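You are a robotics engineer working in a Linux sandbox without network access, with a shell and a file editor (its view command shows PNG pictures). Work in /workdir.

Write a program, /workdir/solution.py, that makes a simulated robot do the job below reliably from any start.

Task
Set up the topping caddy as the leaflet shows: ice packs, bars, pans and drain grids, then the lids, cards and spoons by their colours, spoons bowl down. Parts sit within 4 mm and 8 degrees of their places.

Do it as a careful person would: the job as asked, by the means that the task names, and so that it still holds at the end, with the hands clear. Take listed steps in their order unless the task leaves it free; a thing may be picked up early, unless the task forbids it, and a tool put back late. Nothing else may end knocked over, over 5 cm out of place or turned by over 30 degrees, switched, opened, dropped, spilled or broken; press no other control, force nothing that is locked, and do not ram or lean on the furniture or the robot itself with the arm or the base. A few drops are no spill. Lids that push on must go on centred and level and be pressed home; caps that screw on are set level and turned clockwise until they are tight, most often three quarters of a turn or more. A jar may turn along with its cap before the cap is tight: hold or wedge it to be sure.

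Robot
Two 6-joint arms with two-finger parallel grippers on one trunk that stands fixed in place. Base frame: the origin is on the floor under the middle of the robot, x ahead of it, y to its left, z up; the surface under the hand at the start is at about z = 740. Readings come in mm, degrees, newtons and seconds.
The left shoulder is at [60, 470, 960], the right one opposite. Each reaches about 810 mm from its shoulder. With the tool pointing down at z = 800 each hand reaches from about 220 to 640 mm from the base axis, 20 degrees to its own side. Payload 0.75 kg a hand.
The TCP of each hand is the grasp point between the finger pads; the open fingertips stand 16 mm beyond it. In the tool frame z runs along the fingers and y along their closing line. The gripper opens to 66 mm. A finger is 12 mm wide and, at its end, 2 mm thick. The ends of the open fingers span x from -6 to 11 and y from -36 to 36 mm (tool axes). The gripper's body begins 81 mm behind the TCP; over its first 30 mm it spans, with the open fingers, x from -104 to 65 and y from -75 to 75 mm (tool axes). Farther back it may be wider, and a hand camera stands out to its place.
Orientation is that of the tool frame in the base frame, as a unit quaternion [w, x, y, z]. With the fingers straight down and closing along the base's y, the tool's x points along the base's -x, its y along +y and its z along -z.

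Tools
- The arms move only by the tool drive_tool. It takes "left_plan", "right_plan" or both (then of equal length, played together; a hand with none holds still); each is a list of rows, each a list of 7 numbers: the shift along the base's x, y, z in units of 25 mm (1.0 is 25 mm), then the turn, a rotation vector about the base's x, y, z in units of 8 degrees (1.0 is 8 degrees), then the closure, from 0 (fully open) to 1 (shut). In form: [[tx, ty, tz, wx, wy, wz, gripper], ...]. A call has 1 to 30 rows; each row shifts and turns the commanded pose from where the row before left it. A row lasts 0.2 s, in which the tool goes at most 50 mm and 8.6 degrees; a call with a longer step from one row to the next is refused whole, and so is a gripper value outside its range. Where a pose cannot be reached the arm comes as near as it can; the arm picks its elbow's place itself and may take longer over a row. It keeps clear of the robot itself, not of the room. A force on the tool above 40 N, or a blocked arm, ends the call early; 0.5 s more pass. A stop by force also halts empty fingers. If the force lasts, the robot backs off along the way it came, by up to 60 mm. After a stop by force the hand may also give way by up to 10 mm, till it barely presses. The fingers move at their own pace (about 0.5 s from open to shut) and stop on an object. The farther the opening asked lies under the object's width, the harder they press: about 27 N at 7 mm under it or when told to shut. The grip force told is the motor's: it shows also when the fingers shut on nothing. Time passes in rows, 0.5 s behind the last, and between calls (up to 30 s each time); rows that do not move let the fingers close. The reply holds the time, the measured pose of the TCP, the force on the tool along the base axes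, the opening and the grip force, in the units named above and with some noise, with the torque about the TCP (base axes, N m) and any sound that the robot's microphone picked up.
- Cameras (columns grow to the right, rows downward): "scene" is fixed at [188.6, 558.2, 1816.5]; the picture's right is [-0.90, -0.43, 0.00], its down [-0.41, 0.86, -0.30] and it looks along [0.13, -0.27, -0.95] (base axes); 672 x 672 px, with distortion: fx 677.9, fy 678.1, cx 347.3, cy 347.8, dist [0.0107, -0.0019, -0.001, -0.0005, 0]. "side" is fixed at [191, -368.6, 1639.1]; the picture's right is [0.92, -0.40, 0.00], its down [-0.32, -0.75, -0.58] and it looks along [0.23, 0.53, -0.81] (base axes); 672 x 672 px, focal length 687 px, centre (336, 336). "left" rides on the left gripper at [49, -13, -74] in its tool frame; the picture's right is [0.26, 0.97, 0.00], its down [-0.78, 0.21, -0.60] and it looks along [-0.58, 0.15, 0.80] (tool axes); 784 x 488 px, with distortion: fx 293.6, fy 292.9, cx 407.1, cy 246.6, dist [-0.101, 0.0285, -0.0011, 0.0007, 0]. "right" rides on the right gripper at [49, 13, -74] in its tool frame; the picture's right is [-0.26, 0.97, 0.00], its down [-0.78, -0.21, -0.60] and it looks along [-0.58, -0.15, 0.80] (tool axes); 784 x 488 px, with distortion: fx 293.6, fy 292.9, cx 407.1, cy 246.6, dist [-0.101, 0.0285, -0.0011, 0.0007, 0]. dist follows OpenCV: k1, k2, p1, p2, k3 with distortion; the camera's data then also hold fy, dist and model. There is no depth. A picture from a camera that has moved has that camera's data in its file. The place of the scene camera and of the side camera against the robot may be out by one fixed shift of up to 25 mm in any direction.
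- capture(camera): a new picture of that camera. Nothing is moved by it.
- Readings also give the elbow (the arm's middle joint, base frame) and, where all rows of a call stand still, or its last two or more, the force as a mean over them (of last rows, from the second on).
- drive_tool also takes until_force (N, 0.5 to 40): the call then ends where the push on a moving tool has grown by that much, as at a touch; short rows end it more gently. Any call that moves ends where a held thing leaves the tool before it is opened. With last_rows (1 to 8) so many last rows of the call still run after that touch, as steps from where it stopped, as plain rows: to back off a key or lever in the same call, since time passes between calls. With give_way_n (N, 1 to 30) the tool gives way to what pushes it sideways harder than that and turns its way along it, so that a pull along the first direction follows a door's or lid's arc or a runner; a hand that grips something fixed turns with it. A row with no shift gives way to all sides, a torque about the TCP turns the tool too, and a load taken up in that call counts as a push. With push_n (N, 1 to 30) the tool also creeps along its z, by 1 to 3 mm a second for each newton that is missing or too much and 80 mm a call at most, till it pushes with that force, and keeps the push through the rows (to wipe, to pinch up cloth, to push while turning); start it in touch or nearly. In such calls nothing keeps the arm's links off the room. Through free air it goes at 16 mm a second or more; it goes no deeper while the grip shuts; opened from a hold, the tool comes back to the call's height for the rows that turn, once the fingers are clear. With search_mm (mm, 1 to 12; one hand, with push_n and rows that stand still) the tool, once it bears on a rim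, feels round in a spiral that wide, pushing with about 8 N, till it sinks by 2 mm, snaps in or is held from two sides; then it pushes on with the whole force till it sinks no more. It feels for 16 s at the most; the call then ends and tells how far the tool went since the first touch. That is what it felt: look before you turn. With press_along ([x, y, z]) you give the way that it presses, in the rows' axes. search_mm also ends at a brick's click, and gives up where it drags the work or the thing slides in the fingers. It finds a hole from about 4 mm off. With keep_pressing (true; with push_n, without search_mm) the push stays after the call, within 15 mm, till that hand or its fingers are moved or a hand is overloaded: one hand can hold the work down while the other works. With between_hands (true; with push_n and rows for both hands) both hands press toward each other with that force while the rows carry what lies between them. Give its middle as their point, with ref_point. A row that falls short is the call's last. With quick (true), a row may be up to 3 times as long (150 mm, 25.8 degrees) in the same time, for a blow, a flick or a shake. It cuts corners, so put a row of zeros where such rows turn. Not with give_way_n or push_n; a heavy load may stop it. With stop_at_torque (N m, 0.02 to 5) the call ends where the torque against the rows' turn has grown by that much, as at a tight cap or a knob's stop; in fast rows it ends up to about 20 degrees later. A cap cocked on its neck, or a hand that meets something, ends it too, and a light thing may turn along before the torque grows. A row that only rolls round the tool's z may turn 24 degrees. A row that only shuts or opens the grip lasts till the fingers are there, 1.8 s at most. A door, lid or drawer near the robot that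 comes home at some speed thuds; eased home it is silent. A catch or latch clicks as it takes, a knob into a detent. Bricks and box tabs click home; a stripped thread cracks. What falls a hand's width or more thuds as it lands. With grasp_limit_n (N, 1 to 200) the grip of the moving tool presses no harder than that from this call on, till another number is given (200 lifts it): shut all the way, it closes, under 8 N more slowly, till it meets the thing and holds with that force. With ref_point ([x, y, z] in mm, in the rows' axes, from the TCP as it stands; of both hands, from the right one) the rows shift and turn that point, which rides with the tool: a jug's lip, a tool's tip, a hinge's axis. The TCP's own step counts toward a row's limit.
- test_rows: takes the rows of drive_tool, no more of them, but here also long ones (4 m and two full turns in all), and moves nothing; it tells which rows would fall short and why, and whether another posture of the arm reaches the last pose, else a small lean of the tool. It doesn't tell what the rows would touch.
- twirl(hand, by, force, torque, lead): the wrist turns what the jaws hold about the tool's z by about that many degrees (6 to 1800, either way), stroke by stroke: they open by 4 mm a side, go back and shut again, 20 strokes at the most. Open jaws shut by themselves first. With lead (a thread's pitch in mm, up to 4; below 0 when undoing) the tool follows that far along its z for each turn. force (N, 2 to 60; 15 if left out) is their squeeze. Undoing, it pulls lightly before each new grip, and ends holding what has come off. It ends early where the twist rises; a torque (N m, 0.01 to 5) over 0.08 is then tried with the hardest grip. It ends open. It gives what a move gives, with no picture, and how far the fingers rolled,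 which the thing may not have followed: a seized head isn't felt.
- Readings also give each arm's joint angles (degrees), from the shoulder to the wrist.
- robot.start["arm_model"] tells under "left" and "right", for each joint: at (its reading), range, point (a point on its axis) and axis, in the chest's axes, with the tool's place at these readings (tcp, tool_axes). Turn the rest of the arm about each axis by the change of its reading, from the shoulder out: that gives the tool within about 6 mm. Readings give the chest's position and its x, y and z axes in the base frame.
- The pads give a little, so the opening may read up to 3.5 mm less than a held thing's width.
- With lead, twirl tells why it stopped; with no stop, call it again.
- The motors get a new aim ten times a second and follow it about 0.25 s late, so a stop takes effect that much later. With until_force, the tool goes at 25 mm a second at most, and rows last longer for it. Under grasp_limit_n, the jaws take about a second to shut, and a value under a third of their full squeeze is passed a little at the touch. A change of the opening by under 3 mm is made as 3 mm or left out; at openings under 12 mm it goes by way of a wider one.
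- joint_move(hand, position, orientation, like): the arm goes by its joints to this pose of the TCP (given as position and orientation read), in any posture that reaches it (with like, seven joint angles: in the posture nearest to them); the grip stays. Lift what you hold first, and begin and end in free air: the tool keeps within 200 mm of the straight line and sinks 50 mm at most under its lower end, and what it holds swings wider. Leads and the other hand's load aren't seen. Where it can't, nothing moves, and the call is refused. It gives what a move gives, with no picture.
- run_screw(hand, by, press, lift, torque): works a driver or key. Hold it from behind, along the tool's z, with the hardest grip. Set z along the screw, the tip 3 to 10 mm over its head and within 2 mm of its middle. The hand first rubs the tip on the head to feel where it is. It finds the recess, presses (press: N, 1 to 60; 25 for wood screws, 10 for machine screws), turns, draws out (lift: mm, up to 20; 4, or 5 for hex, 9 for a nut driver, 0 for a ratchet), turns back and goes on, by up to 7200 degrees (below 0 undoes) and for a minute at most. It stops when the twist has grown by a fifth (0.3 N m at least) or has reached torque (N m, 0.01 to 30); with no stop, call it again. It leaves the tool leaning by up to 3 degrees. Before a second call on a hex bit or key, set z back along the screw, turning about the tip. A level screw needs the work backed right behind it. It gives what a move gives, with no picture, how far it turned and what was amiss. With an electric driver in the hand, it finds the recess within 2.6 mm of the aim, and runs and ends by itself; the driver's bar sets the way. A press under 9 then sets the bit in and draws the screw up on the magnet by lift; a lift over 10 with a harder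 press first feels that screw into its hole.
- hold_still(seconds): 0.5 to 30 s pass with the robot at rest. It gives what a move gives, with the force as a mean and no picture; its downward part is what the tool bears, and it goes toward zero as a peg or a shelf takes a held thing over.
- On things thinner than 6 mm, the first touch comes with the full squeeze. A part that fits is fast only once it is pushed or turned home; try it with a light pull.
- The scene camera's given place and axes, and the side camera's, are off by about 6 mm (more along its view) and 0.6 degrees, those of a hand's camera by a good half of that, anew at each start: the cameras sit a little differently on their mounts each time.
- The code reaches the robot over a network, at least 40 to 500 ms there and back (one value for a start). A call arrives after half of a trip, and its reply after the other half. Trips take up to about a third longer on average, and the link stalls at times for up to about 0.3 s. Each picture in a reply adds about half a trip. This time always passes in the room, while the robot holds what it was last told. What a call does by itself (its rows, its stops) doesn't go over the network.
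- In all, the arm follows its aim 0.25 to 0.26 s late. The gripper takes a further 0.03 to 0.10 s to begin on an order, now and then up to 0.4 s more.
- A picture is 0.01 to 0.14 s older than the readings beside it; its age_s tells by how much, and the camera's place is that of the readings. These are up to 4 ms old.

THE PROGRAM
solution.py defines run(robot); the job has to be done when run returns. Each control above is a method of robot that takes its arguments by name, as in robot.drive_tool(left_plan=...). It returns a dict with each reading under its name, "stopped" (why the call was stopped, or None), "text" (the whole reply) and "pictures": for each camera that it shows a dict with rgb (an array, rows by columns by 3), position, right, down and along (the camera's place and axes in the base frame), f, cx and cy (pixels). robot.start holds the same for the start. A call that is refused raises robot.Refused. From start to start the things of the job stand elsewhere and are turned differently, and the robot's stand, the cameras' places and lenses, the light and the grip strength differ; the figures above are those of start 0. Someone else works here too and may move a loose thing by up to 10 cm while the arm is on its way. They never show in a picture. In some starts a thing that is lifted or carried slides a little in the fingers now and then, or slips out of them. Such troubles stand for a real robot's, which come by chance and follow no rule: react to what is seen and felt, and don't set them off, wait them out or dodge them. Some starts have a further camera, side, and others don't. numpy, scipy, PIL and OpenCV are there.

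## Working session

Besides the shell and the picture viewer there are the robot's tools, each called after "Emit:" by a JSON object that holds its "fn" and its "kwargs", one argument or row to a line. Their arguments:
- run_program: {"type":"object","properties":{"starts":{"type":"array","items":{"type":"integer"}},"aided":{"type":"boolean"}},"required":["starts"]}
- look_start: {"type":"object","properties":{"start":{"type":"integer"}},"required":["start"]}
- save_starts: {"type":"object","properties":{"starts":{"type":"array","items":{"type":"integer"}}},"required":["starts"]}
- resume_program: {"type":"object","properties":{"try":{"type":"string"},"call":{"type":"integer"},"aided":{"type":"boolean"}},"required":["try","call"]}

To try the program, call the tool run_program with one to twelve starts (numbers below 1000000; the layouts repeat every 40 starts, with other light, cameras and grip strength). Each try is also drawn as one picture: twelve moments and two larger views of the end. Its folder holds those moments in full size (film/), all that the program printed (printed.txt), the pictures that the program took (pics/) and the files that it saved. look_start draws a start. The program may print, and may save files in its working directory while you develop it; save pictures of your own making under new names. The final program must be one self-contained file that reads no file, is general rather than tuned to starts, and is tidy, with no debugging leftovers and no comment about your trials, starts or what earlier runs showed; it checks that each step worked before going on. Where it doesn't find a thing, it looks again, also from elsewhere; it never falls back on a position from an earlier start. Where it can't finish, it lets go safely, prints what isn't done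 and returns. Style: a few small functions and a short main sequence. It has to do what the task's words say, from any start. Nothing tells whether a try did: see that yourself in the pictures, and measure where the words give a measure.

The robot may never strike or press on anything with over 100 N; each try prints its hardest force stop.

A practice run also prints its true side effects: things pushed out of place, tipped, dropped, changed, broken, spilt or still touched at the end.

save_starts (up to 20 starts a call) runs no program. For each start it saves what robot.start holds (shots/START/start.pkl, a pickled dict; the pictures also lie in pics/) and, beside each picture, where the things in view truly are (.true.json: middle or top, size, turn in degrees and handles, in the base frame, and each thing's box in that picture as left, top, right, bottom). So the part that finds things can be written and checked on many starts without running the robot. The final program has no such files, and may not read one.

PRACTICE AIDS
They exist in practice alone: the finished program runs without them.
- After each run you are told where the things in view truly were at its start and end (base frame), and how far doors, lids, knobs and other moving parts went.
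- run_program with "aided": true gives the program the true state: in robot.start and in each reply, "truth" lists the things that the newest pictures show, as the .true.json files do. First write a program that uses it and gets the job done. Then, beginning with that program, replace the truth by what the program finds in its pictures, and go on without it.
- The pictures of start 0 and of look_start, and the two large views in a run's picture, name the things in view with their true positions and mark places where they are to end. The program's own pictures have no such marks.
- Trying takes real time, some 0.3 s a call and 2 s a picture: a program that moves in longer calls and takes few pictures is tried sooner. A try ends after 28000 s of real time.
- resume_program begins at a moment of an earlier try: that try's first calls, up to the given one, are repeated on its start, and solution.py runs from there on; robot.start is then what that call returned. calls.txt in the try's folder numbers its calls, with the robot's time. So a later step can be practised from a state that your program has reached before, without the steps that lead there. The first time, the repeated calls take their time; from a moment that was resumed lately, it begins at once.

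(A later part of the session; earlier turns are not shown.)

```bash
cd /workdir; cat src/g_find.py src/h_hands.py src/i_job.py
```

```text
# ---------------------------------------------------------------- finding things

BETWEEN_TRAYS = ((330, 680), (-100, 400))
CADDY_VIEWS = {    # distance, lean, roll and spin
    "left": [(300, 15, 0, 0), (220, 0, 15, -60), (200, -10, -15, -130), (210, 30, -15, 60), (220, 30, 15, 130)],
    "right": [(330, 20, 0, 0), (300, 35, 15, 50), (300, 20, -15, -50), (300, 45, 0, -120)]}
SURVEYS = {    # the bearings and distances to look from, and the area that they show
    "left": ((18, -15), (280, 420, 560), ((280, 740), (200, 750))),
    "right": ((50, 24), (310, 450, 580), ((280, 740), (-420, 120)))}
STOCK = {"left": [(LID, 1), (CARD, 1), (PAN, 3)], "right": [(ICE, 2), (SPOON, 1), (GRID, 3), (BAR, 2)]}
GROUND = {TRAY: TABLE, BAR: TRAY_FLOOR + 2, SPOON: TRAY_FLOOR + 4}


def around(point, reach):
    return np.array(point[:2])[:, None] + (-reach, reach)


def best_fit(fits):
    return max(fits, key=lambda found: found.support, default=Fit(None))


def spot_caddy(table, view, reach=70):
    """Finds the caddy in a view that may be some degrees off."""
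    caddy = table.caddy
    area = BETWEEN_TRAYS if caddy.place is None else around(caddy.place[:3, 3], reach)
    return best_fit(fit(caddy, [view], guess @ turned(z=turn), (6, 6, 12, 4, 4, 4))
                    for _, guess in search(caddy, [view], area, TABLE, 3) for turn in (0, 180))


def calibrate(table, arms):
    """Looks at the caddy in many postures, to learn its place and the arms' joint errors."""
    sightings = []
    for arm in arms:
        for way in CADDY_VIEWS[arm.side] * 2:
            if sum(sighting[0] is arm for sighting in sightings) == len(CADDY_VIEWS[arm.side]):
                break
            middle = np.mean(BETWEEN_TRAYS, 1) if table.caddy.place is None else table.caddy.place[:2, 3]
            travel(table, arm, viewpoint(table, arm, np.r_[middle, TABLE + 35], *way))
            view = arm.look()
            found = spot_caddy(table, view)
            if found.support > 0.72:
                sightings.append((arm, arm.joints, invert(view.place) @ found.place, found.certainty))
                table.caddy.place = found.place
                solve_errors(arms, sightings, table.caddy)
        park(table, arm)
        if sum(sighting[0] is arm for sighting in sightings) < 2:
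            raise Trouble(f"the {arm.side} hand does not find the caddy")


def best_views(views, point):
    """The three views that show a point from nearest by."""
    def distance(view):
        return np.linalg.norm(view.place[:3, 3] - point) + 1000 * (not view.shows(view.pixels(point)))
    return sorted(views, key=distance)[:3]


def find(table, things, views, area, grounds=None):
    """Searches an area for like things, and places as many of them as it is sure of."""
    shape, colour = things[0].shape, things[0].colour
    spread = (3, 4, 6, 8, 6, 3) if shape is BAR else (3, 3, 3, 3, 3, 3)
    found = []
    for ground in grounds or [GROUND.get(shape, TRAY_FLOOR)]:
        for score, guess in search(things[0], views, area, ground, 10 if shape is BAR else len(things) + 3):
            result = fit(things[0], best_views(views, guess[:3, 3]), guess, spread, table.placed())
            found.append((score + result.support, Thing(shape, colour, result.place)))
    waiting = list(things)
    for merit, thing in sorted(found, key=lambda entry: -entry[0]):
        known = [other for other in table.of_kind(shape, colour) if other.place is not None]
        if waiting and merit > 1.2 and all(overlap(thing, other) < 0.3 for other in known):
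            waiting.pop().place = thing.place


def find_tray(table, views, area):
    """Finds a tray, and the rails in it if it has any."""
    tray = Thing(TRAY)
    for _, guess in search(tray, views, area, TABLE, 1):
        tray.place = levelled(fit(tray, views, guess, (3, 3, 2, 0.5, 0.5, 2)).place, TABLE)
        table.things.append(tray)


def add_fittings(table):
    """Adds the holders that the cards stand in and the rails that the spoons lie on."""
    trays = table.of_kind(TRAY)
    for thing in table.placed():
        if thing.shape is CARD:
            table.things.append(Thing(HOLDER, place=levelled(thing.place, TRAY_FLOOR)))
    spoons = [thing.place[:3, 3] for thing in table.placed() if thing.shape is SPOON]
    if spoons and trays:
        places = [tray.place @ turned(z=turn) for tray in trays for turn in (0, 180)]
        place = min(places, key=lambda place: np.linalg.norm(carry(place, (75, 87, 0)) - np.median(spoons, 0)))
        table.things.append(Thing(RAILS, place=place))


def look_over(table, arm):
    """Takes pictures of an arm's side of the table."""
    headings, radii, _ = SURVEYS[arm.side]
    views = []
    for heading, way in zip(headings, (1, -1)):
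        for radius in radii[::way]:
            travel(table, arm, arm.nearest_joints(arm.over(heading, radius, 215, 8 * (radius > 500))))
            views.append(arm.look())
    park(table, arm)
    return views


def survey(table, arms):
    """Finds the trays and all the parts."""
    for arm in arms:
        views, area = look_over(table, arm), SURVEYS[arm.side][2]
        find_tray(table, views, area)
        for shape, count in STOCK[arm.side]:
            for colour in {ICE: ["blue"], LID: LANES, CARD: LANES, SPOON: LANES}.get(shape, [None]):
                things = [Thing(shape, colour) for _ in range(count)]
                table.things += things
                find(table, things, views, area)
    add_fittings(table)


def in_view(table, arms, but=None):
    """All that may hide a thing: what stands on the table and what the hands hold."""
    held = [Thing(arm.held.shape, place=arm.tool() @ arm.held.place) for arm in arms if arm.held]
    return table.placed(but) + held


def look_at_caddy(table, arms, view):
    """Corrects the caddy's place, to where this view has it."""
    caddy, others = table.caddy, in_view(table, arms, table.caddy)
    found = fit(caddy, [view], levelled(caddy.place, TABLE), (2.5, 2.5, 1, 0.3, 0.3, 1), others)
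    if found.support > 0.5:
        table.move_caddy(found.place)
    return found.support > 0.5


def look_at(table, thing, views, guess):
    """Corrects a thing's place; one that is not seen there is lost."""
    others, middle = table.placed(thing), guess @ pose(thing.shape.bounds.mean(0))
    thing.place, thing.near = None, guess[:3, 3]
    for spread in ((2.5, 2.5, 1.5, 2, 2, 3), (6, 6, 5, 8, 8, 8)):
        found = fit(thing, views, guess, spread, others, middle)
        if found.support > 0.55:
            thing.place = found.place
            break
    return thing.place is not None


def nearest_arm(arms, point):
    return min(arms, key=lambda arm: np.linalg.norm(arm.shoulder - point))


def seek(table, arms, thing):
    """Looks for a lost thing: around where it was, and then over the whole table."""
    if thing.near is not None:
        arm, views = nearest_arm(arms, thing.near), []
        clear_way(table, arms, arm)
        for way in ((230, 10, 0, 0), (230, 10, 18, -40), (230, 10, -18, 40)):
            travel(table, arm, viewpoint(table, arm, thing.near, *way), first=FULL_GAP)
            views.append(arm.look())
        find(table, [thing], views, around(thing.near, 130))
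    for arm in arms:
        if thing.place is None:
            clear_way(table, arms, arm)
            find(table, [thing], look_over(table, arm), SURVEYS[arm.side][2])
    if thing.place is None:
        raise Trouble(f"the {thing} is not to be found")


def clear_way(table, arms, working):
    for arm in arms:
        if arm is not working:
            park(table, arm)


# ---------------------------------------------------------------- handling things

def look_at_held(arm, thing, view):
    """Corrects how a thing sits in the fingers; one that is not seen there is lost."""
    guess = arm.held.place
    for spread in ((2, 1, 2, 2, 4, 2), (6, 2, 6, 4, 14, 4)):
        found = fit(thing, [view.seen_from(arm.mount)], guess, spread, frame=PAD)
        if found.support > 0.55:
            arm.held.place = found.place
            return
    thing.near, arm.held = carry(arm.tool() @ guess, thing.shape.bounds.mean(0)), None
    raise Trouble(f"the {thing} is not in the {arm.side} hand")


def close_on(arm, thing, tool, grasp):
    """Brings the fingers round a thing, and shuts them."""
    arm.slide(backed(tool, 32), first=grasp.opening)
    arm.settle(backed(tool, 20), PAD[None, :3, 3], 1.0)
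    arm.slide(tool, 10, free=False)
    aside, above = arm.miss(tool, PAD[None, :3, 3])
    if aside > 3.5 or above > 3:
        arm.slide(backed(tool, 40))
        raise Trouble(f"the fingers met something at the {thing}")
    arm.grip(0)
    arm.held = Thing(thing.shape, thing.colour, invert(grasp.held))


def pick(table, arms, thing, offer):
    arm, before = offer.arm, thing.place
    clear_way(table, arms, arm)
    travel(table, arm, arm.nearest_joints(stand_off(table.relief(), thing.place @ offer.tool)), first=FULL_GAP)
    if not look_at(table, thing, [arm.look()], thing.place):
        raise Trouble(f"the {thing} is not where it was")
    if abs(offset(before, thing.place)).max() > 6:
        return
    tool = thing.place @ offer.tool
    close_on(arm, thing, tool, offer.grasp)
    thing.near, thing.place = thing.place[:3, 3], None
    arm.slide(raised(tool, 30), 12)
    look_at_held(arm, thing, arm.look())


def stand_off(relief, tool):
    """A pose behind a grasp where the open hand is clear and can look."""
    points = hand_points(FULL_GAP)
    for distance in (55, 75, 95, 120):
        if clearance(relief, backed(tool, distance), points) > 10:
            break
    return backed(tool, distance)


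def tool_over(arm, goal, height, aside=(0, 0)):
    """The tool's pose with its load some way up from a goal."""
    return pose(goal.way * height + (*aside, 0)) @ goal.place @ invert(arm.held.place)


def lower(arm, goal, aside):
    """Lowers the load to its goal in short steps; tells whether it got there."""
    feet = carry(arm.held.place, corners(arm.held.shape.bounds))
    arm.settle(tool_over(arm, goal, goal.depth + 3, aside), feet, 0.5)
    for height in [*np.arange(goal.depth - 5, 5, -14), -1]:
        tool = tool_over(arm, goal, height, aside)
        arm.slide(tool, 7, free=False)
        if arm.miss(tool, feet)[1] > (3 if height > 0 else 4.5):
            return False
    return True


def let_go(table, arm, thing, width):
    """Opens the fingers and backs away; gives the pose that the thing was left at."""
    tool = arm.tool()
    thing.place, arm.held = tool @ arm.held.place, None
    arm.grip(min(width + 11, FULL_GAP))
    arm.slide(backed(tool, 20), 8)
    arm.slide(stand_off(table.relief(), tool), then=FULL_GAP)


def hover(table, arms, thing, offer):
    """Carries a thing to above its goal and looks at it."""
    arm = offer.arm
    clear_way(table, arms, arm)
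    travel(table, arm, arm.nearest_joints(tool_over(arm, offer.goal, offer.goal.depth + 22)))
    view = arm.look()
    look_at_held(arm, thing, view)
    return view


def put_down(table, arms, thing, offer):
    hover(table, arms, thing, offer)
    lower(offer.arm, offer.goal, (0, 0))
    let_go(table, offer.arm, thing, offer.grasp.width)
    look_at(table, thing, [offer.arm.look()], thing.place)


def seat(table, arms, slot, offer):
    arm, thing = offer.arm, slot.thing
    if not look_at_caddy(table, arms, hover(table, arms, thing, offer)):
        raise Trouble("the caddy is not where it was")
    goal = min(slot.goals(table), key=lambda goal: np.linalg.norm(offset(goal.place, offer.goal.place)))
    for aside in ((0, 0), (0, 0), (1.2, 0), (-1.2, 0), (0, 1.2), (0, -1.2)):
        if lower(arm, goal, table.caddy.place[:2, :2] @ aside):
            break
        arm.slide(tool_over(arm, goal, goal.depth + 15), 10)
        look_at_held(arm, thing, arm.look())
    else:
        raise Trouble(f"the {thing} does not go in")
    let_go(table, arm, thing, offer.grasp.width)
    view = arm.look()
    look_at_caddy(table, arms, view)
    look_at(table, thing, [view], thing.place)


def hand_over(table, thing, offer, taking):
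    giver, taker, grasp = offer.arm, taking.arm, taking.grasp
    travel(table, taker, taker.nearest_joints(backed(offer.goal.place @ grasp.held, 90)), first=FULL_GAP)
    tool = offer.goal.place @ invert(giver.held.place)
    travel(table, giver, giver.nearest_joints(backed(tool, 60)))
    giver.slide(tool)
    look_at_held(giver, thing, giver.look())
    place = giver.tool() @ giver.held.place
    taker.slide(backed(place @ grasp.held, 45))
    found = fit(thing, [taker.look()], place, (3, 3, 3, 1.5, 1.5, 1.5))
    close_on(taker, thing, (found.place if found.support > 0.4 else place) @ grasp.held, grasp)
    giver.held = None
    giver.grip(30)
    giver.slide(backed(tool, 80))
    look_at_held(taker, thing, taker.look())


# ---------------------------------------------------------------- the job

def is_filled(table, slot):
    if slot.thing is None or slot.thing.place is None:
        return False
    error = slot.error(table)
    return np.linalg.norm(error[:3]) < 3.4 and np.linalg.norm(error[3:]) < 7.5


def choose_thing(table, arms, slot, slots):
    """The like part, not yet used, that lies nearest to the slot."""
    used = [other.thing for other in slots]
    spare = [thing for thing in table.of_kind(slot.shape, slot.colour) if thing not in used]
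    return min(spare, key=lambda thing: np.inf if thing.place is None else
               np.linalg.norm(thing.place[:3, 3] - table.caddy.place[:3, 3]))


def advance(table, arms, slot):
    """Takes the next step toward filling a slot."""
    thing = slot.thing
    holding = [Offer(0, arm, Grasp(invert(arm.held.place), arm.gap + 2)) for arm in arms if arm.held]
    if not holding and thing.place is None:
        return seek(table, arms, thing)
    how, offer, taking = plan(table, arms, slot, holding or ways_to_take(table, arms, thing))
    if not np.isfinite(offer.cost):
        raise Trouble(f"there is no way to bring the {thing} to its place")
    if not holding:
        pick(table, arms, thing, offer)
    elif how == "seat":
        seat(table, arms, slot, offer)
    elif how == "hand over":
        hand_over(table, thing, offer, taking)
    else:
        put_down(table, arms, thing, offer)


def fill(table, arms, slot):
    for _ in range(12):
        try:
            advance(table, arms, slot)
        except Trouble as trouble:
            print(trouble)
        if is_filled(table, slot):
            return
    raise Trouble(f"the {slot.thing} is not in its place")


def run(robot):
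    table, arms, steps = Table(), [Arm(robot, "left"), Arm(robot, "right")], all_slots()
    slots = [slot for step in steps for slot in step]
    try:
        for arm in arms:
            park(table, arm)
            find_mount(arm)
        calibrate(table, arms)
        survey(table, arms)
        for slot in slots:
            slot.thing = choose_thing(table, arms, slot, slots)
            fill(table, arms, slot)
    except Trouble as trouble:
        print(trouble)
    for arm in arms:
        park(table, arm)
```

```bash
cd /workdir; cat dev/build.py dev/lib.py dev/x_log.py dev/x_guard.py dev/x_lim.py dev/ov.py dev/worlds.py dev/t.py
```

```text
import glob,sys
s=''.join(open(f).read() for f in sorted(glob.glob('/workdir/src/[a-y]_*.py')))
for f in sys.argv[1:]: s+='\n\n'+open('/workdir/dev/'+f).read()
open('/workdir/solution.py','w').write(s); print(len(s.splitlines()),'lines')
import glob,time,sys,pickle
import numpy as np, cv2
from common import truth,start,save,gam,sheet,plot
import types; _m=sys.modules[__name__]
for _f in sorted(glob.glob('/workdir/src/[a-y]_*.py')): exec(compile(open(_f).read(),_f,'exec'))
np.set_printoptions(suppress=True,linewidth=200,precision=2)
def draw(view,items,others=(),sc=1,g=.7,mask=False,im=None):
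    im=gam(view.data['rgb'][...,:3],g) if im is None else im
    if mask: im=im.copy(); im[view.clear==0]=im[view.clear==0]//2+np.uint8([0,60,0])
    if sc!=1: im=cv2.resize(im,None,fx=sc,fy=sc,interpolation=cv2.INTER_CUBIC)
    im=np.ascontiguousarray(im)
    for th,pl in items:
        P,px,n=visible_edges(th.shape,pl,view,[o for o in others if o is not th])
        if not len(P): continue
        w,k=view.edges_near(px,n,4,th.colour); ok=((abs(w)<1.3)&(k>0)).any(1)
        for q,o in zip(px,ok): cv2.circle(im,tuple(np.round((q+.5)*sc-.5).astype(int)),1,(255,0,255) if o else (0,255,255),-1)
    return im
def toolT(r,h):
    from scipy.spatial.transform import Rotation as Rot
    q=r[h+'_orientation']; return pose(r[h+'_position'],Rot.from_quat([*q[1:],q[0]]).as_matrix())
import pickle as _pk, time as _t, builtins as _b
np.set_printoptions(suppress=True,linewidth=200,precision=1)
_LOG=open('log.txt','w',buffering=1); _FITS=[]; _TRUTH={}; _S=dict(pic=0,t0=_t.time(),depth=0,time=0,table=None,arms=None,calls=0)
def _say(*a): _b.print('%4.0f %4.0f c%d'%(_t.time()-_S['t0'],_S['time'],_S['calls']),'  '*_S['depth'],*a,file=_LOG)
def print(*a,**k):
    _b.print(*a,**k)
    if not k: _say('PRINT',*a)
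def _wrap(name,show=lambda *a,**k:'',after=None):
    f=globals()[name]
    def g(*a,**k):
        _say(name,show(*a,**k)); _S['depth']+=1
        try: r=f(*a,**k)
        finally: _S['depth']-=1
        if after: _say(' ->',after(r,*a,**k))
        return r
    globals()[name]=g
_look=Arm.look
def _lk(s):
    class P:
        def capture(_,**k):
            r=robot.capture(**k); _S['truth']=r.get('truth'); return r
    robot=s.robot; s.robot=P()
    try: v=_look(s)
    finally: s.robot=robot
    _TRUTH[_S['calls']+1]=_S['truth']; v.data['call']=_S['calls']+1
    _S['pic']+=1; _S['calls']+=1; v.data['n']=_S['pic']; v.data['side']=s.side; v.data['gap']=s.gap; v.data['mount']=s.mount; v.data['joints']=s.joints
    return v
Arm.look=_lk
_fit=fit
def fit(thing,views,guess,spread,others=(),frame=None):
    r=_fit(thing,views,guess,spread,others,frame); fr=guess if frame is None else frame
    _FITS.append(dict(shape=thing.shape.name,colour=thing.colour,views=[({k:x for k,x in v.data.items() if k!='rgb'},v.place) for v in views],guess=guess,spread=spread,frame=frame,
        others=[(o.shape.name,o.colour,o.place) for o in others],place=r.place,support=r.support,count=r.count,who=_sys._getframe(1).f_code.co_name))
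    if _FITS[-1]['who'] not in('find','<genexpr>'): _say('fit#%d'%(len(_FITS)-1),thing,'pic',[v.data.get('call') for v in views],'sup %.2f n %d'%(r.support,r.count),to_twist(invert(fr)@r.place@invert(guess)@fr))
    return r
_read=Arm.read
def _rd(s,reply):
    _read(s,reply); _S['time']=reply['time_s']; _S['reply']=reply; _S['calls']+='arm_model' not in reply
    t=reply.get('text','')
    if any(w in t for w in('sound','heard','short','reach','thud','click','left the')): _say('TEXT',' '.join(l for l in t.splitlines() if any(w in l for w in('sound','heard','short','reach','thud','click','left the')))[:300])
Arm.read=_rd
_drive=Arm.drive; _MOVES=[]
def _dr(s,aims,openings):
    q0=s.joints.copy()
    try: _drive(s,aims,openings)
    finally: _MOVES.append(dict(side=s.side,q0=q0,c=s.inverse(np.array(aims[:len(openings)])),q=s.joints.copy(),call=_S['calls'],held=s.held and s.held.shape.name,raw=_S['reply'][s.side+'_joint angles']))
Arm.drive=_dr
_follow=Arm.follow
def _fo(s,path,speed=35,**k):
    a=s.tool(); goal=s.tool(path[-1])
    try: _follow(s,path,speed,**k)
    finally:
        b=s.tool(); _say(s.side[0].upper(),'to',goal[:3,3],'d %.0f'%np.linalg.norm(goal[:3,3]-a[:3,3]),'miss',b[:3,3]-goal[:3,3],to_twist(b@invert(goal))[3:],'q',s.joints.round().astype(int),'gap %.1f'%s.gap,'F',np.round(_S['reply'][s.side+'_contact_force']).astype(int),'' if k.get('free',True) else 'C')
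Arm.follow=_fo
_grip=Arm.grip
def _gr(s,o):
    a=s.tool(); _grip(s,o); _say(s.side[0].upper(),'grip',o,'gap',s.gap,'force',_S['reply'][s.side+'_finger_force'],'moved',offset(a,s.tool()))
Arm.grip=_gr
def _keep(table,arms,*a): _S['table'],_S['arms']=table,arms; return ''
_wrap('calibrate',_keep,lambda r,t,arms:(t.caddy.place[:2,3],round(yaw_of(t.caddy.place),1),[(a.error,to_twist(a.flange)) for a in arms]))
_wrap('spot_caddy',after=lambda r,*a,**k:'%.2f'%r.support); _wrap('solve_errors',after=lambda r,*a:r)
_wrap('survey',after=lambda r,t,a:'\n'+'\n'.join('      %s %s'%(x,None if x.place is None else to_twist(x.place)) for x in t.things))
_wrap('fill',lambda t,a,s:(str(s.thing),s.lane),lambda r,t,a,s:('DONE',str(s.thing),s.error(t)))
_wrap('plan',after=lambda r,*a:(r[0],r[1].arm and r[1].arm.side,round(r[1].cost,1),r[1].goal and to_twist(r[1].goal.place),'hold',r[1].grasp and to_twist(r[1].grasp.held)))
for _n in('pick','seat','put_down','hand_over','seek','let_go','close_on'): _wrap(_n)
_wrap('lower',after=lambda r,*a:r)
import sys as _sys
_run=run
def run(robot):
    try: _run(robot)
    except Exception:
        import traceback; print(traceback.format_exc())
    finally:
        _pk.dump((_FITS,_TRUTH),open('fits.pkl','wb')); _pk.dump(_MOVES,open('moves.pkl','wb')); _b.print('robot time',_S['time'])

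if globals().get('LOOSE',1):
    def fill(table, arms, slot):
        _say('FILL',str(slot.thing),slot.lane); n=0
        for _ in range(6):
            was=any(a.held for a in arms)
            try: advance(table, arms, slot)
            except Trouble as trouble: print(trouble)
            if slot.thing.place is not None and table.in_caddy(slot.thing) and np.linalg.norm(slot.error(table)[:3])<8:
                _say('DONE',str(slot.thing),slot.error(table)); return
        print('GIVE UP',str(slot.thing))
        for a in arms:
            if a.held: a.grip(FULL_GAP); a.held=None
import signal as _signal, faulthandler as _fh, time as _time, sys as _sys
cv2.setNumThreads(1)
class _Guard:
    """watchdog: ends the try if it computes too long between calls or runs too long"""
    def __init__(s,robot,total):
        s._r=robot; s._end=_time.time()+total; s.Refused=robot.Refused; s.start=robot.start; s.n=0; s.busy=0.0
        def boom(*a): raise KeyboardInterrupt('watchdog')
        try: _signal.signal(_signal.SIGALRM,boom); s._sig=True
        except ValueError: s._sig=False
        s._arm()
    def _arm(s):
        if s._sig: _signal.alarm(240)
        _fh.dump_traceback_later(300,exit=True,file=_sys.__stderr__)
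    def off(s):
        if s._sig: _signal.alarm(0)
        _fh.cancel_dump_traceback_later()
    def __getattr__(s,name):
        f=getattr(s._r,name)
        def call(**k):
            if _time.time()>s._end: raise KeyboardInterrupt('total time')
            s._arm(); s.n+=1; t=_time.time(); r=f(**k); s.busy+=_time.time()-t; s._arm(); return r
        return call
_inner=run
def run(robot):
    g=_Guard(robot,globals().get('LIMIT',2400)); t=_time.time()
    try: _inner(g)
    except KeyboardInterrupt:
        import traceback; traceback.print_exc(file=_sys.stdout)
    finally:
        g.off(); print('calls',g.n,'real %.0f s, in robot %.0f s, cpu %.0f s'%(_time.time()-t,g.busy,_time.process_time()),'alarm',g._sig)
LIMIT=1500
"""ov.py RUN fit#... : overlays of logged fits"""
from lib import *
import json
SH={s.name:s for s in(CADDY,TRAY,RAILS,ICE,BAR,PAN,GRID,LID,CARD,SPOON,HOLDER)}
def load_run(run):
    d=glob.glob(f'/workdir/runs/{run}*')[0]; F,TR=pickle.load(open(d+'/fits.pkl','rb')); return d,F,TR
def view_of(d,data,place):
    data=dict(data); data['rgb']=cv2.imread(sorted([f for f in glob.glob(d+'/pics/*.png') if '/000_' not in f],key=lambda f:int(f.split('/')[-1].split('_')[0]))[data['n']-1])[...,::-1]
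    return View(data,place,[carry(invert(data['mount']),f) for p in FINGER_PIECES for f in both_fingers(p,data['gap'])])
def rec(d,f):
    return Thing(SH[f['shape']],f['colour']),[view_of(d,*v) for v in f['views']],[Thing(SH[n],c,p) for n,c,p in f['others']]
if __name__=='__main__':
    d,F,TR=load_run(sys.argv[1]); ims=[]
    for a in sys.argv[2:]:
        grp=[F[int(i)] for i in a.split('+')]; im=None
        for f in grp:
            th,vs,ot=rec(d,f); im=draw(vs[0],[(th,f['place'])],ot,im=im)
            tr=TR.get(f['views'][0][0]['call']) or []
            print(a,th,'sup %.2f'%f['support'],to_twist(f['place']@pose(th.shape.bounds.mean(0))),[(t['centre'],t['yaw'],t['tilt']) for t in tr if f['shape'].split()[-1] in t['name']])
        cv2.putText(im,a,(4,18),0,.6,(255,255,0),2); ims.append(im)
    save('a',sheet(ims,min(2,len(ims))) if len(ims)<5 else sheet(ims,3,.7))
from d8 import *
def world(s,rng=None):
    T=Table(); T.caddy.place=true_caddy(s); tr=truth(s); get=lambda n:[t for t in tr if n in t['name']]
    def P(t,z=None,turn=0): return pose((*t['centre'][:2],t['foot_top_z'][0] if z is None else z),(0,0,t['yaw']+turn))
    def add(sh,c,p): T.things.append(Thing(sh,c,p)); return p
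    for t in get('ice'): add(ICE,'blue',P(t))
    for t in get('pan bar'): add(BAR,None,P(t,t['centre'][2]-6))
    pans=[add(PAN,None,P(t)) for t in get('topping pan')]
    y=add(LID,'yellow',P(get('yellow pan')[0])); g=add(LID,'green',P(get('green pan')[0])); add(LID,'red',y@invert(g)@y if abs(offset(y,g)[5])<2 else y@pose((-94,0,0)))
    a=add(CARD,'yellow',P(get('cheese')[0])); b=add(CARD,'green',P(get('chives')[0])); c=add(CARD,'red',pose((a[:3,3]+b[:3,3])/2,a[:3,:3]))
    for p in(a,b,c): add(HOLDER,None,p)
    add(TRAY,None,levelled(c,740)@pose((0,-139,0)))
    y=add(SPOON,'yellow',P(get('yellow top')[0],747.5)); add(SPOON,'green',P(get('green top')[0],747.5)); add(SPOON,'red',y@pose((38,0,0)))
    tray=levelled(y,740)@turned(z=180)@pose((-75,-87.5,0)); add(TRAY,None,tray); add(RAILS,None,tray)
    for t in get('grid'): add(GRID,None,P(t,744 if t['tilt']<2 else 746))
    add(GRID,None,tray@pose((27,-85,4)))
    r=R(); r.start=start(s); arms=[Arm(r,h) for h in('left','right')]
    if rng is not None:
        for a in arms: a.error=rng.normal(size=6)*[1,.2,.2,3,1.3,2.5]
    return T,arms
from worlds import *
cv2.setNumThreads(1)
for s in map(int,sys.argv[1:]):
    T,arms=world(s); used=[]; out=[]; t0=time.time()
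    for step in all_slots():
        for sl in step:
            sl.thing=th=min([t for t in T.of_kind(sl.shape,sl.colour) if t not in used],key=lambda t:np.linalg.norm(t.place[:3,3]-arms[0].shoulder))
            g=ways_to_take(T,arms,th); how,o,tk=plan(T,arms,sl,g)
            out.append((how[0] if how!='seat' else '')+('%s%.1f'%(o.arm.side[0].upper(),o.cost) if np.isfinite(o.cost) else 'XX%d'%len(g))+('@%d'%(o.goal.place[2,3]-740) if how[0]=='p' and np.isfinite(o.cost) else ''))
            th.place=sl.place(T); used.append(th)
        out.append('|')
    print(s,round(yaw_of(T.caddy.place)),' '.join(out),'%.0fs'%(time.time()-t0),flush=True)
```

View /workdir/start0/pics/000_scene.png

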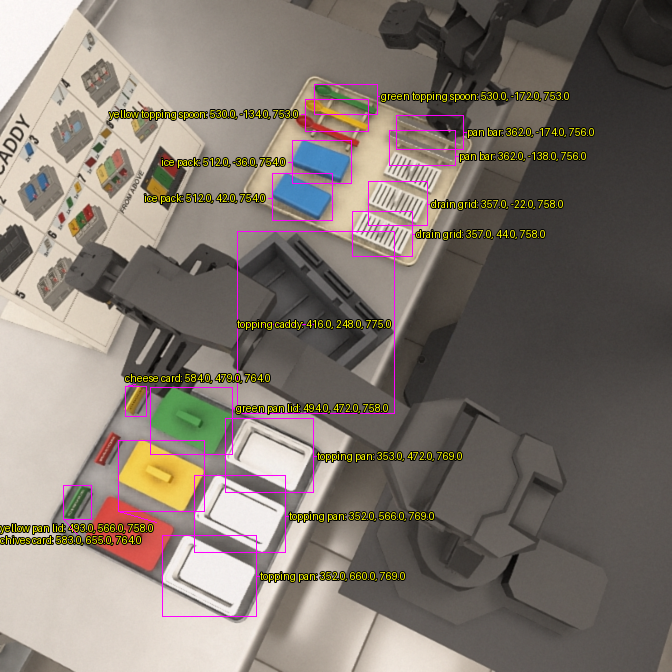

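```bash
cd /workdir/runs/010_start11; ls; grep -E "FILL|DONE|PRINT|TEXT|fit#.*sup 0\.[0-5]" log.txt | cut -c1-220
```

```text
calls.txt
film
film.png
fits.pkl
log.txt
moves.pkl
pics
printed.txt
solution.py
  68  110 c50  FILL blue ice pack -50
  77  135 c60  PRINT the fingers met something at the blue ice pack
  89  155 c71    fit#124 blue ice pack pic [71] sup 0.34 n 139 [-1.5 -0.6  0.6 -1.9 -0.1 -0.7]
 120  234 c118  DONE blue ice pack [-0.6  1.9  1.4 -1.2  0.8 -0.1]
 120  234 c118  FILL blue ice pack 50
 145  295 c147  PRINT the fingers met something at the blue ice pack
 176  375 c201  DONE blue ice pack [-1.5 -0.5  1.  -0.8  0.3  0.2]
 176  375 c201  FILL bar -38
 218  479 c261  DONE bar [-0.8  0.2 -0.2  0.2  0.1 -0.1]
 218  479 c261  FILL bar 38
 267  604 c340  PRINT the bar does not go in
 279  635 c362  DONE bar [-0.3  0.4 -0.1  2.1 -1.   0.3]
 279  635 c362  FILL pan -76.0
 302  698 c404  DONE pan [ 0.8  1.1  1.3  0.4 -0.4 -0.1]
 302  698 c404  FILL pan 0.0
 328  767 c448  DONE pan [ 1.7 -1.   2.2  2.4  1.  -0.2]
 328  767 c448  FILL pan 76.0
 355  834 c489  DONE pan [ 1.6 -1.5  3.9  1.3  0.5 -0.2]
 355  834 c489  FILL drain grid -76.0
 386  911 c545  PRINT the drain grid does not go in
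 395  930 c557  DONE drain grid [ 3.7 -0.6  0.7  0.2  0.4  0. ]
 395  930 c557  FILL drain grid 0.0
 431 1017 c618  PRINT the drain grid does not go in
 457 1081 c669  PRINT the drain grid does not go in
 486 1145 c718  PRINT the drain grid does not go in
 517 1224 c772  PRINT the drain grid does not go in
 549 1307 c829  PRINT the drain grid does not go in
 549 1307 c829  PRINT GIVE UP drain grid
 549 1308 c830  FILL drain grid 76.0
 606 1450 c918  PRINT the drain grid does not go in
 639 1533 c975  PRINT the drain grid does not go in
 666 1598 c1026  PRINT the drain grid does not go in
 666 1598 c1026  PRINT GIVE UP drain grid
 667 1600 c1027  FILL yellow lid -76.0
 680 1633 c1047  DONE yellow lid [ 1.7  1.6  1.7 -1.5  0.2  0.2]
 680 1633 c1047  FILL green lid 0.0
 727 1712 c1105  PRINT the green lid does not go in
 772 1782 c1154  PRINT the green lid does not go in
 831 1890 c1227  DONE green lid [ 1.2 -2.4  5.9  3.9 -1.8  0.6]
 831 1890 c1227  FILL red lid 76.0
 851 1938 c1257  DONE red lid [ 1.1 -2.1  2.1 -0.9  0.6 -0.1]
 851 1938 c1257  FILL yellow card -76.0
 857 1953 c1265    fit#335 yellow card pic [1265] sup 0.43 n 51 [-0.   1.  -0.6  0.3 -0.   0.1]
 868 1978 c1279  DONE yellow card [ 1.4  0.6 -0.4 -0.1  0.   0.1]
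 868 1978 c1279  FILL green card 0.0
 918 2082 c1350  PRINT the green card does not go in
 933 2110 c1371  DONE green card [-1.4  1.4  3.3  5.3  0.4  0.1]
 933 2110 c1371  FILL red card 76.0
 953 2151 c1393  DONE red card [-0.5  0.  -0.7 -0.4 -0.   0.1]
 953 2151 c1393  FILL yellow spoon -76.0
 964 2183 c1406    TEXT left hand out of reach, approached as far as the arm can: row 4 (row 4: the arm would meet the robot's body; short by 19.0 mm and 0.0 degrees)
 968 2190 c1411    fit#367 yellow spoon pic [1411] sup 0.58 n 79 [-0.4 -1.8 -1.5  0.2  0.   1. ]
1005 2276 c1468  PRINT the yellow spoon does not go in
1036 2342 c1518  PRINT the yellow spoon does not go in
1061 2403 c1568  PRINT the yellow spoon does not go in
1085 2458 c1612  PRINT the yellow spoon does not go in
1085 2458 c1612  PRINT GIVE UP yellow spoon
1085 2460 c1613  FILL green spoon 0.0
1096 2489 c1625    TEXT left hand out of reach, approached as far as the arm can: row 3 (row 3: the arm would meet the robot's body; short by 13.0 mm and 3.0 degrees)
1110 2524 c1643    TEXT left hand out of reach, approached as far as the arm can: row 25 (row 25: the arm is stretched; short by 3.0 mm and 4.0 degrees)
1110 2525 c1644    TEXT left hand out of reach, approached as far as the arm can: row 1 (row 1: the arm is stretched; short by 7.0 mm and 6.0 degrees)
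1120 2553 c1654      TEXT left hand out of reach, approached as far as the arm can: row 1 (row 1: the arm is stretched; short by 18.0 mm and 7.0 degrees)
1120 2554 c1655      TEXT left hand out of reach, approached as far as the arm can: row 2 (row 2: the arm is stretched; short by 20.0 mm and 7.0 degrees)
1122 2560 c1657      TEXT left hand out of reach, approached as far as the arm can: row 11 (row 11: the arm is stretched; short by 6.0 mm and 3.0 degrees)
1123 2565 c1658      TEXT left hand out of reach, approached as far as the arm can: row 18 (row 18: the arm is stretched; short by 7.0 mm and 4.0 degrees)
1128 2579 c1661    TEXT left hand out of reach, approached as far as the arm can: row 24 (row 24: the arm is stretched; short by 7.0 mm and 3.0 degrees)
1134 2596 c1665      TEXT left hand out of reach, approached as far as the arm can: row 23 (row 23: the arm is stretched; short by 8.0 mm and 4.0 degrees)
1137 2607 c1667      TEXT left hand out of reach, approached as far as the arm can: row 22 (row 22: the arm is stretched; short by 5.0 mm and 3.0 degrees)
1143 2626 c1671    TEXT left hand out of reach, approached as far as the arm can: row 2 (row 2: the arm is stretched; short by 4.0 mm and 2.0 degrees)
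1179 2729 c1698  PRINT the green spoon does not go in
1179 2731 c1699    TEXT left hand out of reach, approached as far as the arm can: row 6 (row 6: the arm is stretched; short by 12.0 mm and 8.0 degrees)
1185 2746 c1704      TEXT left hand out of reach, approached as far as the arm can: row 8 (row 8: the arm is stretched; short by 5.0 mm and 5.0 degrees)
1185 2748 c1705      TEXT left hand out of reach, approached as far as the arm can: row 11 (row 11: the arm is stretched; short by 19.0 mm and 8.0 degrees)
1186 2750 c1707      TEXT left hand out of reach, approached as far as the arm can: row 1 (row 1: the arm is stretched; short by 17.0 mm and 7.0 degrees)
1221 2829 c1735    fit#419 green spoon pic [1735] sup 0.46 n 80 [ 1.  -0.3 -1.   0.6 -4.2 -0.7]
1224 2833 c1737      TEXT left hand out of reach, approached as far as the arm can: row 1 (row 1: the arm is stretched; short by 12.0 mm and 4.0 degrees)
1224 2834 c1738      TEXT left hand out of reach, approached as far as the arm can: row 1 (row 1: the arm is stretched; short by 18.0 mm and 6.0 degrees)
1225 2834 c1739      TEXT left hand out of reach, approached as far as the arm can: row 1 (row 1: the arm is stretched; short by 19.0 mm and 6.0 degrees)
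1226 2835 c1740      TEXT left hand out of reach, approached as far as the arm can: row 1 (row 1: the arm is stretched; short by 19.0 mm and 6.0 degrees)
1227 2836 c1741      TEXT left hand out of reach, approached as far as the arm can: row 1 (row 1: the arm is stretched; short by 22.0 mm and 7.0 degrees)
1227 2837 c1742      TEXT left hand out of reach, approached as far as the arm can: row 1 (row 1: the arm is stretched; short by 25.0 mm and 8.0 degrees)
1228 2838 c1743    TEXT left hand out of reach, approached as far as the arm can: row 1 (row 1: the arm is stretched; short by 23.0 mm and 6.0 degrees)
1229 2838 c1744    fit#421 green spoon pic [1744] sup 0.32 n 85 [ 1.3 -0.2 -0.3 -2.8  3.3  0.6]
1229 2838 c1744    fit#422 green spoon pic [1744] sup 0.46 n 145 [-16.1  -0.4 -14.3  -1.6  38.7  -0.1]
1229 2838 c1744  PRINT the green spoon is not in the left hand
1230 2840 c1745    TEXT left hand out of reach, approached as far as the arm can: row 3 (row 3: the arm is stretched; short by 15.0 mm and 6.0 degrees) heard: thud
1231 2842 c1747    TEXT left hand out of reach, approached as far as the arm can: row 9 (row 9: joint 2 at its end (1 is at the shoulder); short by 18.0 mm and 8.0 degrees)
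1232 2844 c1749  PRINT the left arm was stopped: stopped in row 7 (left hand): the force on the tool passed its limit at 40 N (the readings are from after the stop); the commanded pose is now the measured one
1233 2846 c1750    TEXT left hand out of reach, approached as far as the arm can: row 5 (row 5: joint 2 at its end (1 is at the shoulder); short by 29.0 mm and 2.0 degrees)
1234 2848 c1752    TEXT left hand out of reach, approached as far as the arm can: row 5 (row 5: joint 2 at its end (1 is at the shoulder); short by 28.0 mm and 2.0 degrees)
1235 2850 c1754    TEXT left hand out of reach, approached as far as the arm can: row 6 (row 6: joint 2 at its end (1 is at the shoulder); short by 25.0 mm and 5.0 degrees)
1235 2850 c1754  PRINT the left arm was stopped: stopped in row 6 (left hand): the force on the tool passed its limit at 40 N (the readings are from after the stop); the commanded pose is now the measured one
1235 2850 c1754  PRINT GIVE UP green spoon
1235 2850 c1754  FILL red spoon 76.0
1238 2853 c1755    TEXT left hand out of reach, approached as far as the arm can: row 3 (row 3: joint 2 at its end (1 is at the shoulder); short by 12.0 mm and 1.0 degrees)
1244 2870 c1764    TEXT left hand out of reach, approached as far as the arm can: row 3 (row 3: joint 2 at its end (1 is at the shoulder); short by 44.0 mm and 4.0 degrees)
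1255 2879 c1766  PRINT the left arm was stopped: stopped in row 13 (left hand): the force on the tool passed its limit at 41 N (the readings are from after the stop); the commanded pose is now the measured one
1261 2892 c1772    fit#426 red spoon pic [1772] sup 0.00 n 0 [-0.  0.  0.  0.  0.  0.]
1267 2912 c1780  PRINT the fingers met something at the red spoon
1279 2940 c1794  PRINT the fingers met something at the red spoon
1284 2950 c1800    fit#430 red spoon pic [1800] sup 0.58 n 88 [ 0.2 -2.3  0.6  1.4  0.2  0.8]
1289 2964 c1808  PRINT the fingers met something at the red spoon
1299 2988 c1822  PRINT the fingers met something at the red spoon
1299 2988 c1822  PRINT GIVE UP red spoon
1299 2990 c1823  TEXT heard: thud
1302 3004 c1826  PRINT calls 1826 real 1302 s, in robot 1203 s, cpu 100 s alarm True
```

```bash
cd /workdir/runs/010_start11; grep -E "fit#.*caddy" log.txt | cut -c1-160 | tail -50
```

```text
 106  198 c95    fit#130 caddy pic [95] sup 0.74 n 155 [-0.6 -0.2 -0.8  0.2  0.1 -0.1]
 120  234 c118    fit#132 caddy pic [118] sup 0.85 n 261 [ 1.   0.   0.2 -0.3 -0.1  0.2]
 152  310 c157    fit#142 caddy pic [157] sup 0.87 n 211 [-0.4  0.8 -0.2 -0.2 -0.1 -0.1]
 176  375 c201    fit#146 caddy pic [201] sup 0.84 n 301 [ 0.8  0.4  0.5 -0.1 -0.2  0.2]
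 203  438 c231    fit#155 caddy pic [231] sup 0.92 n 222 [-0.1 -0.8  0.1 -0.1  0.   0. ]
 218  479 c261    fit#159 caddy pic [261] sup 0.85 n 366 [ 0.1  0.1 -0.1 -0.1 -0.2  0. ]
 243  542 c291    fit#168 caddy pic [291] sup 0.81 n 258 [-0.4  1.   0.1 -0.1 -0.1 -0.1]
 268  606 c342    fit#176 caddy pic [342] sup 0.81 n 326 [ 0.4 -0.6 -0.2 -0.2 -0.2  0. ]
 279  635 c362    fit#178 caddy pic [362] sup 0.85 n 418 [ 0.2  0.3  0.1 -0.1 -0.3  0. ]
 286  655 c374    fit#183 caddy pic [374] sup 0.87 n 104 [-0.6 -1.6 -0.1 -0.1 -0.1 -0.1]
 302  698 c404    fit#186 caddy pic [404] sup 0.85 n 325 [-0.1 -0.1  0.4 -0.3 -0.1  0. ]
 314  728 c420    fit#191 caddy pic [420] sup 0.78 n 192 [ 0.7  1.  -0.2 -0.2 -0.1 -0. ]
 328  767 c448    fit#194 caddy pic [448] sup 0.84 n 292 [ 0.2  0.1 -0.  -0.2 -0.1 -0. ]
 338  793 c460    fit#199 caddy pic [460] sup 0.79 n 131 [ 0.3  1.2  0.1 -0.2  0.  -0. ]
 355  834 c489    fit#202 caddy pic [489] sup 0.85 n 153 [-0.5  0.1  0.1 -0.2 -0.1 -0. ]
 362  852 c500    fit#207 caddy pic [500] sup 0.88 n 206 [ 0.2 -2.2  0.4  0.2 -0.2  0.2]
 388  913 c547    fit#215 caddy pic [547] sup 0.89 n 213 [-0.1 -0.   0.1 -0.2 -0.2 -0.1]
 394  930 c557    fit#216 caddy pic [557] sup 0.88 n 216 [ 0.2  0.2  0.  -0.1 -0.3  0. ]
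 402  949 c567    fit#221 caddy pic [567] sup 0.92 n 37 [-0.5  1.2  0.1  0.  -0.   0.1]
 432 1019 c620    fit#229 caddy pic [620] sup 0.89 n 56 [-0.1 -0.2  0.1  0.1 -0.1 -0. ]
 459 1083 c671    fit#237 caddy pic [671] sup 0.90 n 48 [ 0.2  0.3  0.  -0.  -0.1 -0. ]
 489 1154 c721    fit#245 caddy pic [721] sup 0.88 n 25 [-0.8 -0.7  0.1 -0.1 -0.  -0.2]
 520 1232 c775    fit#253 caddy pic [775] sup 0.95 n 40 [ 0.7  0.4 -0.  -0.  -0.   0.2]
 573 1376 c864    fit#267 caddy pic [864] sup 0.85 n 137 [-0.2  0.8  0.5 -0.2  0.  -0. ]
 607 1452 c920    fit#275 caddy pic [920] sup 0.77 n 127 [-0.  -0.1  0.1 -0.1  0.1  0. ]
 641 1534 c977    fit#283 caddy pic [977] sup 0.80 n 111 [-0.1  0.2  0.3 -0.1  0.  -0. ]
 675 1618 c1037    fit#293 caddy pic [1037] sup 0.93 n 27 [ 0.  -0.6  0.1  0.  -0.   0.3]
 680 1633 c1047    fit#294 caddy pic [1047] sup 0.88 n 77 [ 0.4 -0.5 -0.5 -0.1 -0.1 -0.3]
 687 1650 c1057    fit#299 caddy pic [1057] sup 0.89 n 91 [ 0.9  0.6  0.3 -0.2 -0.   0.1]
 730 1720 c1108    fit#307 caddy pic [1108] sup 0.95 n 91 [-1.7 -0.9 -0.1 -0.1 -0.  -0. ]
 792 1824 c1177    fit#319 caddy pic [1177] sup 0.89 n 89 [ 1.4  0.7  0.2 -0.2 -0.   0. ]
 831 1890 c1227    fit#325 caddy pic [1227] sup 0.86 n 345 [ 0.5  0.6 -0.  -0.1 -0.3  0.1]
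 840 1913 c1239    fit#330 caddy pic [1239] sup 0.83 n 157 [-0.9  0.6  0.7 -0.3  0.1 -0.1]
 851 1938 c1257    fit#332 caddy pic [1257] sup 0.90 n 250 [-0.2  0.1 -0.4 -0.2 -0.1 -0. ]
 861 1961 c1268    fit#338 caddy pic [1268] sup 0.81 n 212 [ 1.  -1.9  0.5 -0.2 -0.1 -0.1]
 868 1978 c1279    fit#339 caddy pic [1279] sup 0.77 n 445 [-0.  -0.5 -0.3 -0.4 -0.1 -0. ]
 889 2024 c1305    fit#346 caddy pic [1305] sup 0.87 n 83 [ 0.3  1.3  0.4 -0.2 -0.  -0.1]
 920 2084 c1352    fit#354 caddy pic [1352] sup 0.88 n 72 [-0.2  0.2  0.3 -0.1 -0.   0. ]
 933 2110 c1371    fit#356 caddy pic [1371] sup 0.80 n 235 [ 0.1 -0.3 -0.1 -0.3 -0.1  0. ]
 943 2134 c1382    fit#361 caddy pic [1382] sup 0.97 n 76 [-0.1  0.8  0.5 -0.3 -0.1  0.1]
 953 2151 c1393    fit#362 caddy pic [1393] sup 0.89 n 142 [-0.5  0.1  0.1 -0.2  0.   0.2]
 978 2216 c1423    fit#370 caddy pic [1423] sup 0.79 n 160 [-1.3 -1.7 -0.1 -0.2 -0.2 -0.1]
1006 2278 c1470    fit#378 caddy pic [1470] sup 0.75 n 169 [ 0.3 -0.   0.1 -0.2 -0.1  0.1]
1037 2344 c1520    fit#386 caddy pic [1520] sup 0.91 n 92 [-0.5 -0.1  0.  -0.2 -0.1 -0. ]
1062 2405 c1570    fit#394 caddy pic [1570] sup 0.85 n 86 [ 0.2  0.1 -0.1 -0.2 -0.1 -0. ]
1111 2525 c1645    fit#407 caddy pic [1645] sup 0.84 n 189 [ 0.1  1.5  0.5 -0.3  0.  -0. ]
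1180 2731 c1700    fit#415 caddy pic [1700] sup 0.81 n 172 [ 0.1 -1.2 -0.5 -0.2 -0.   0. ]
```

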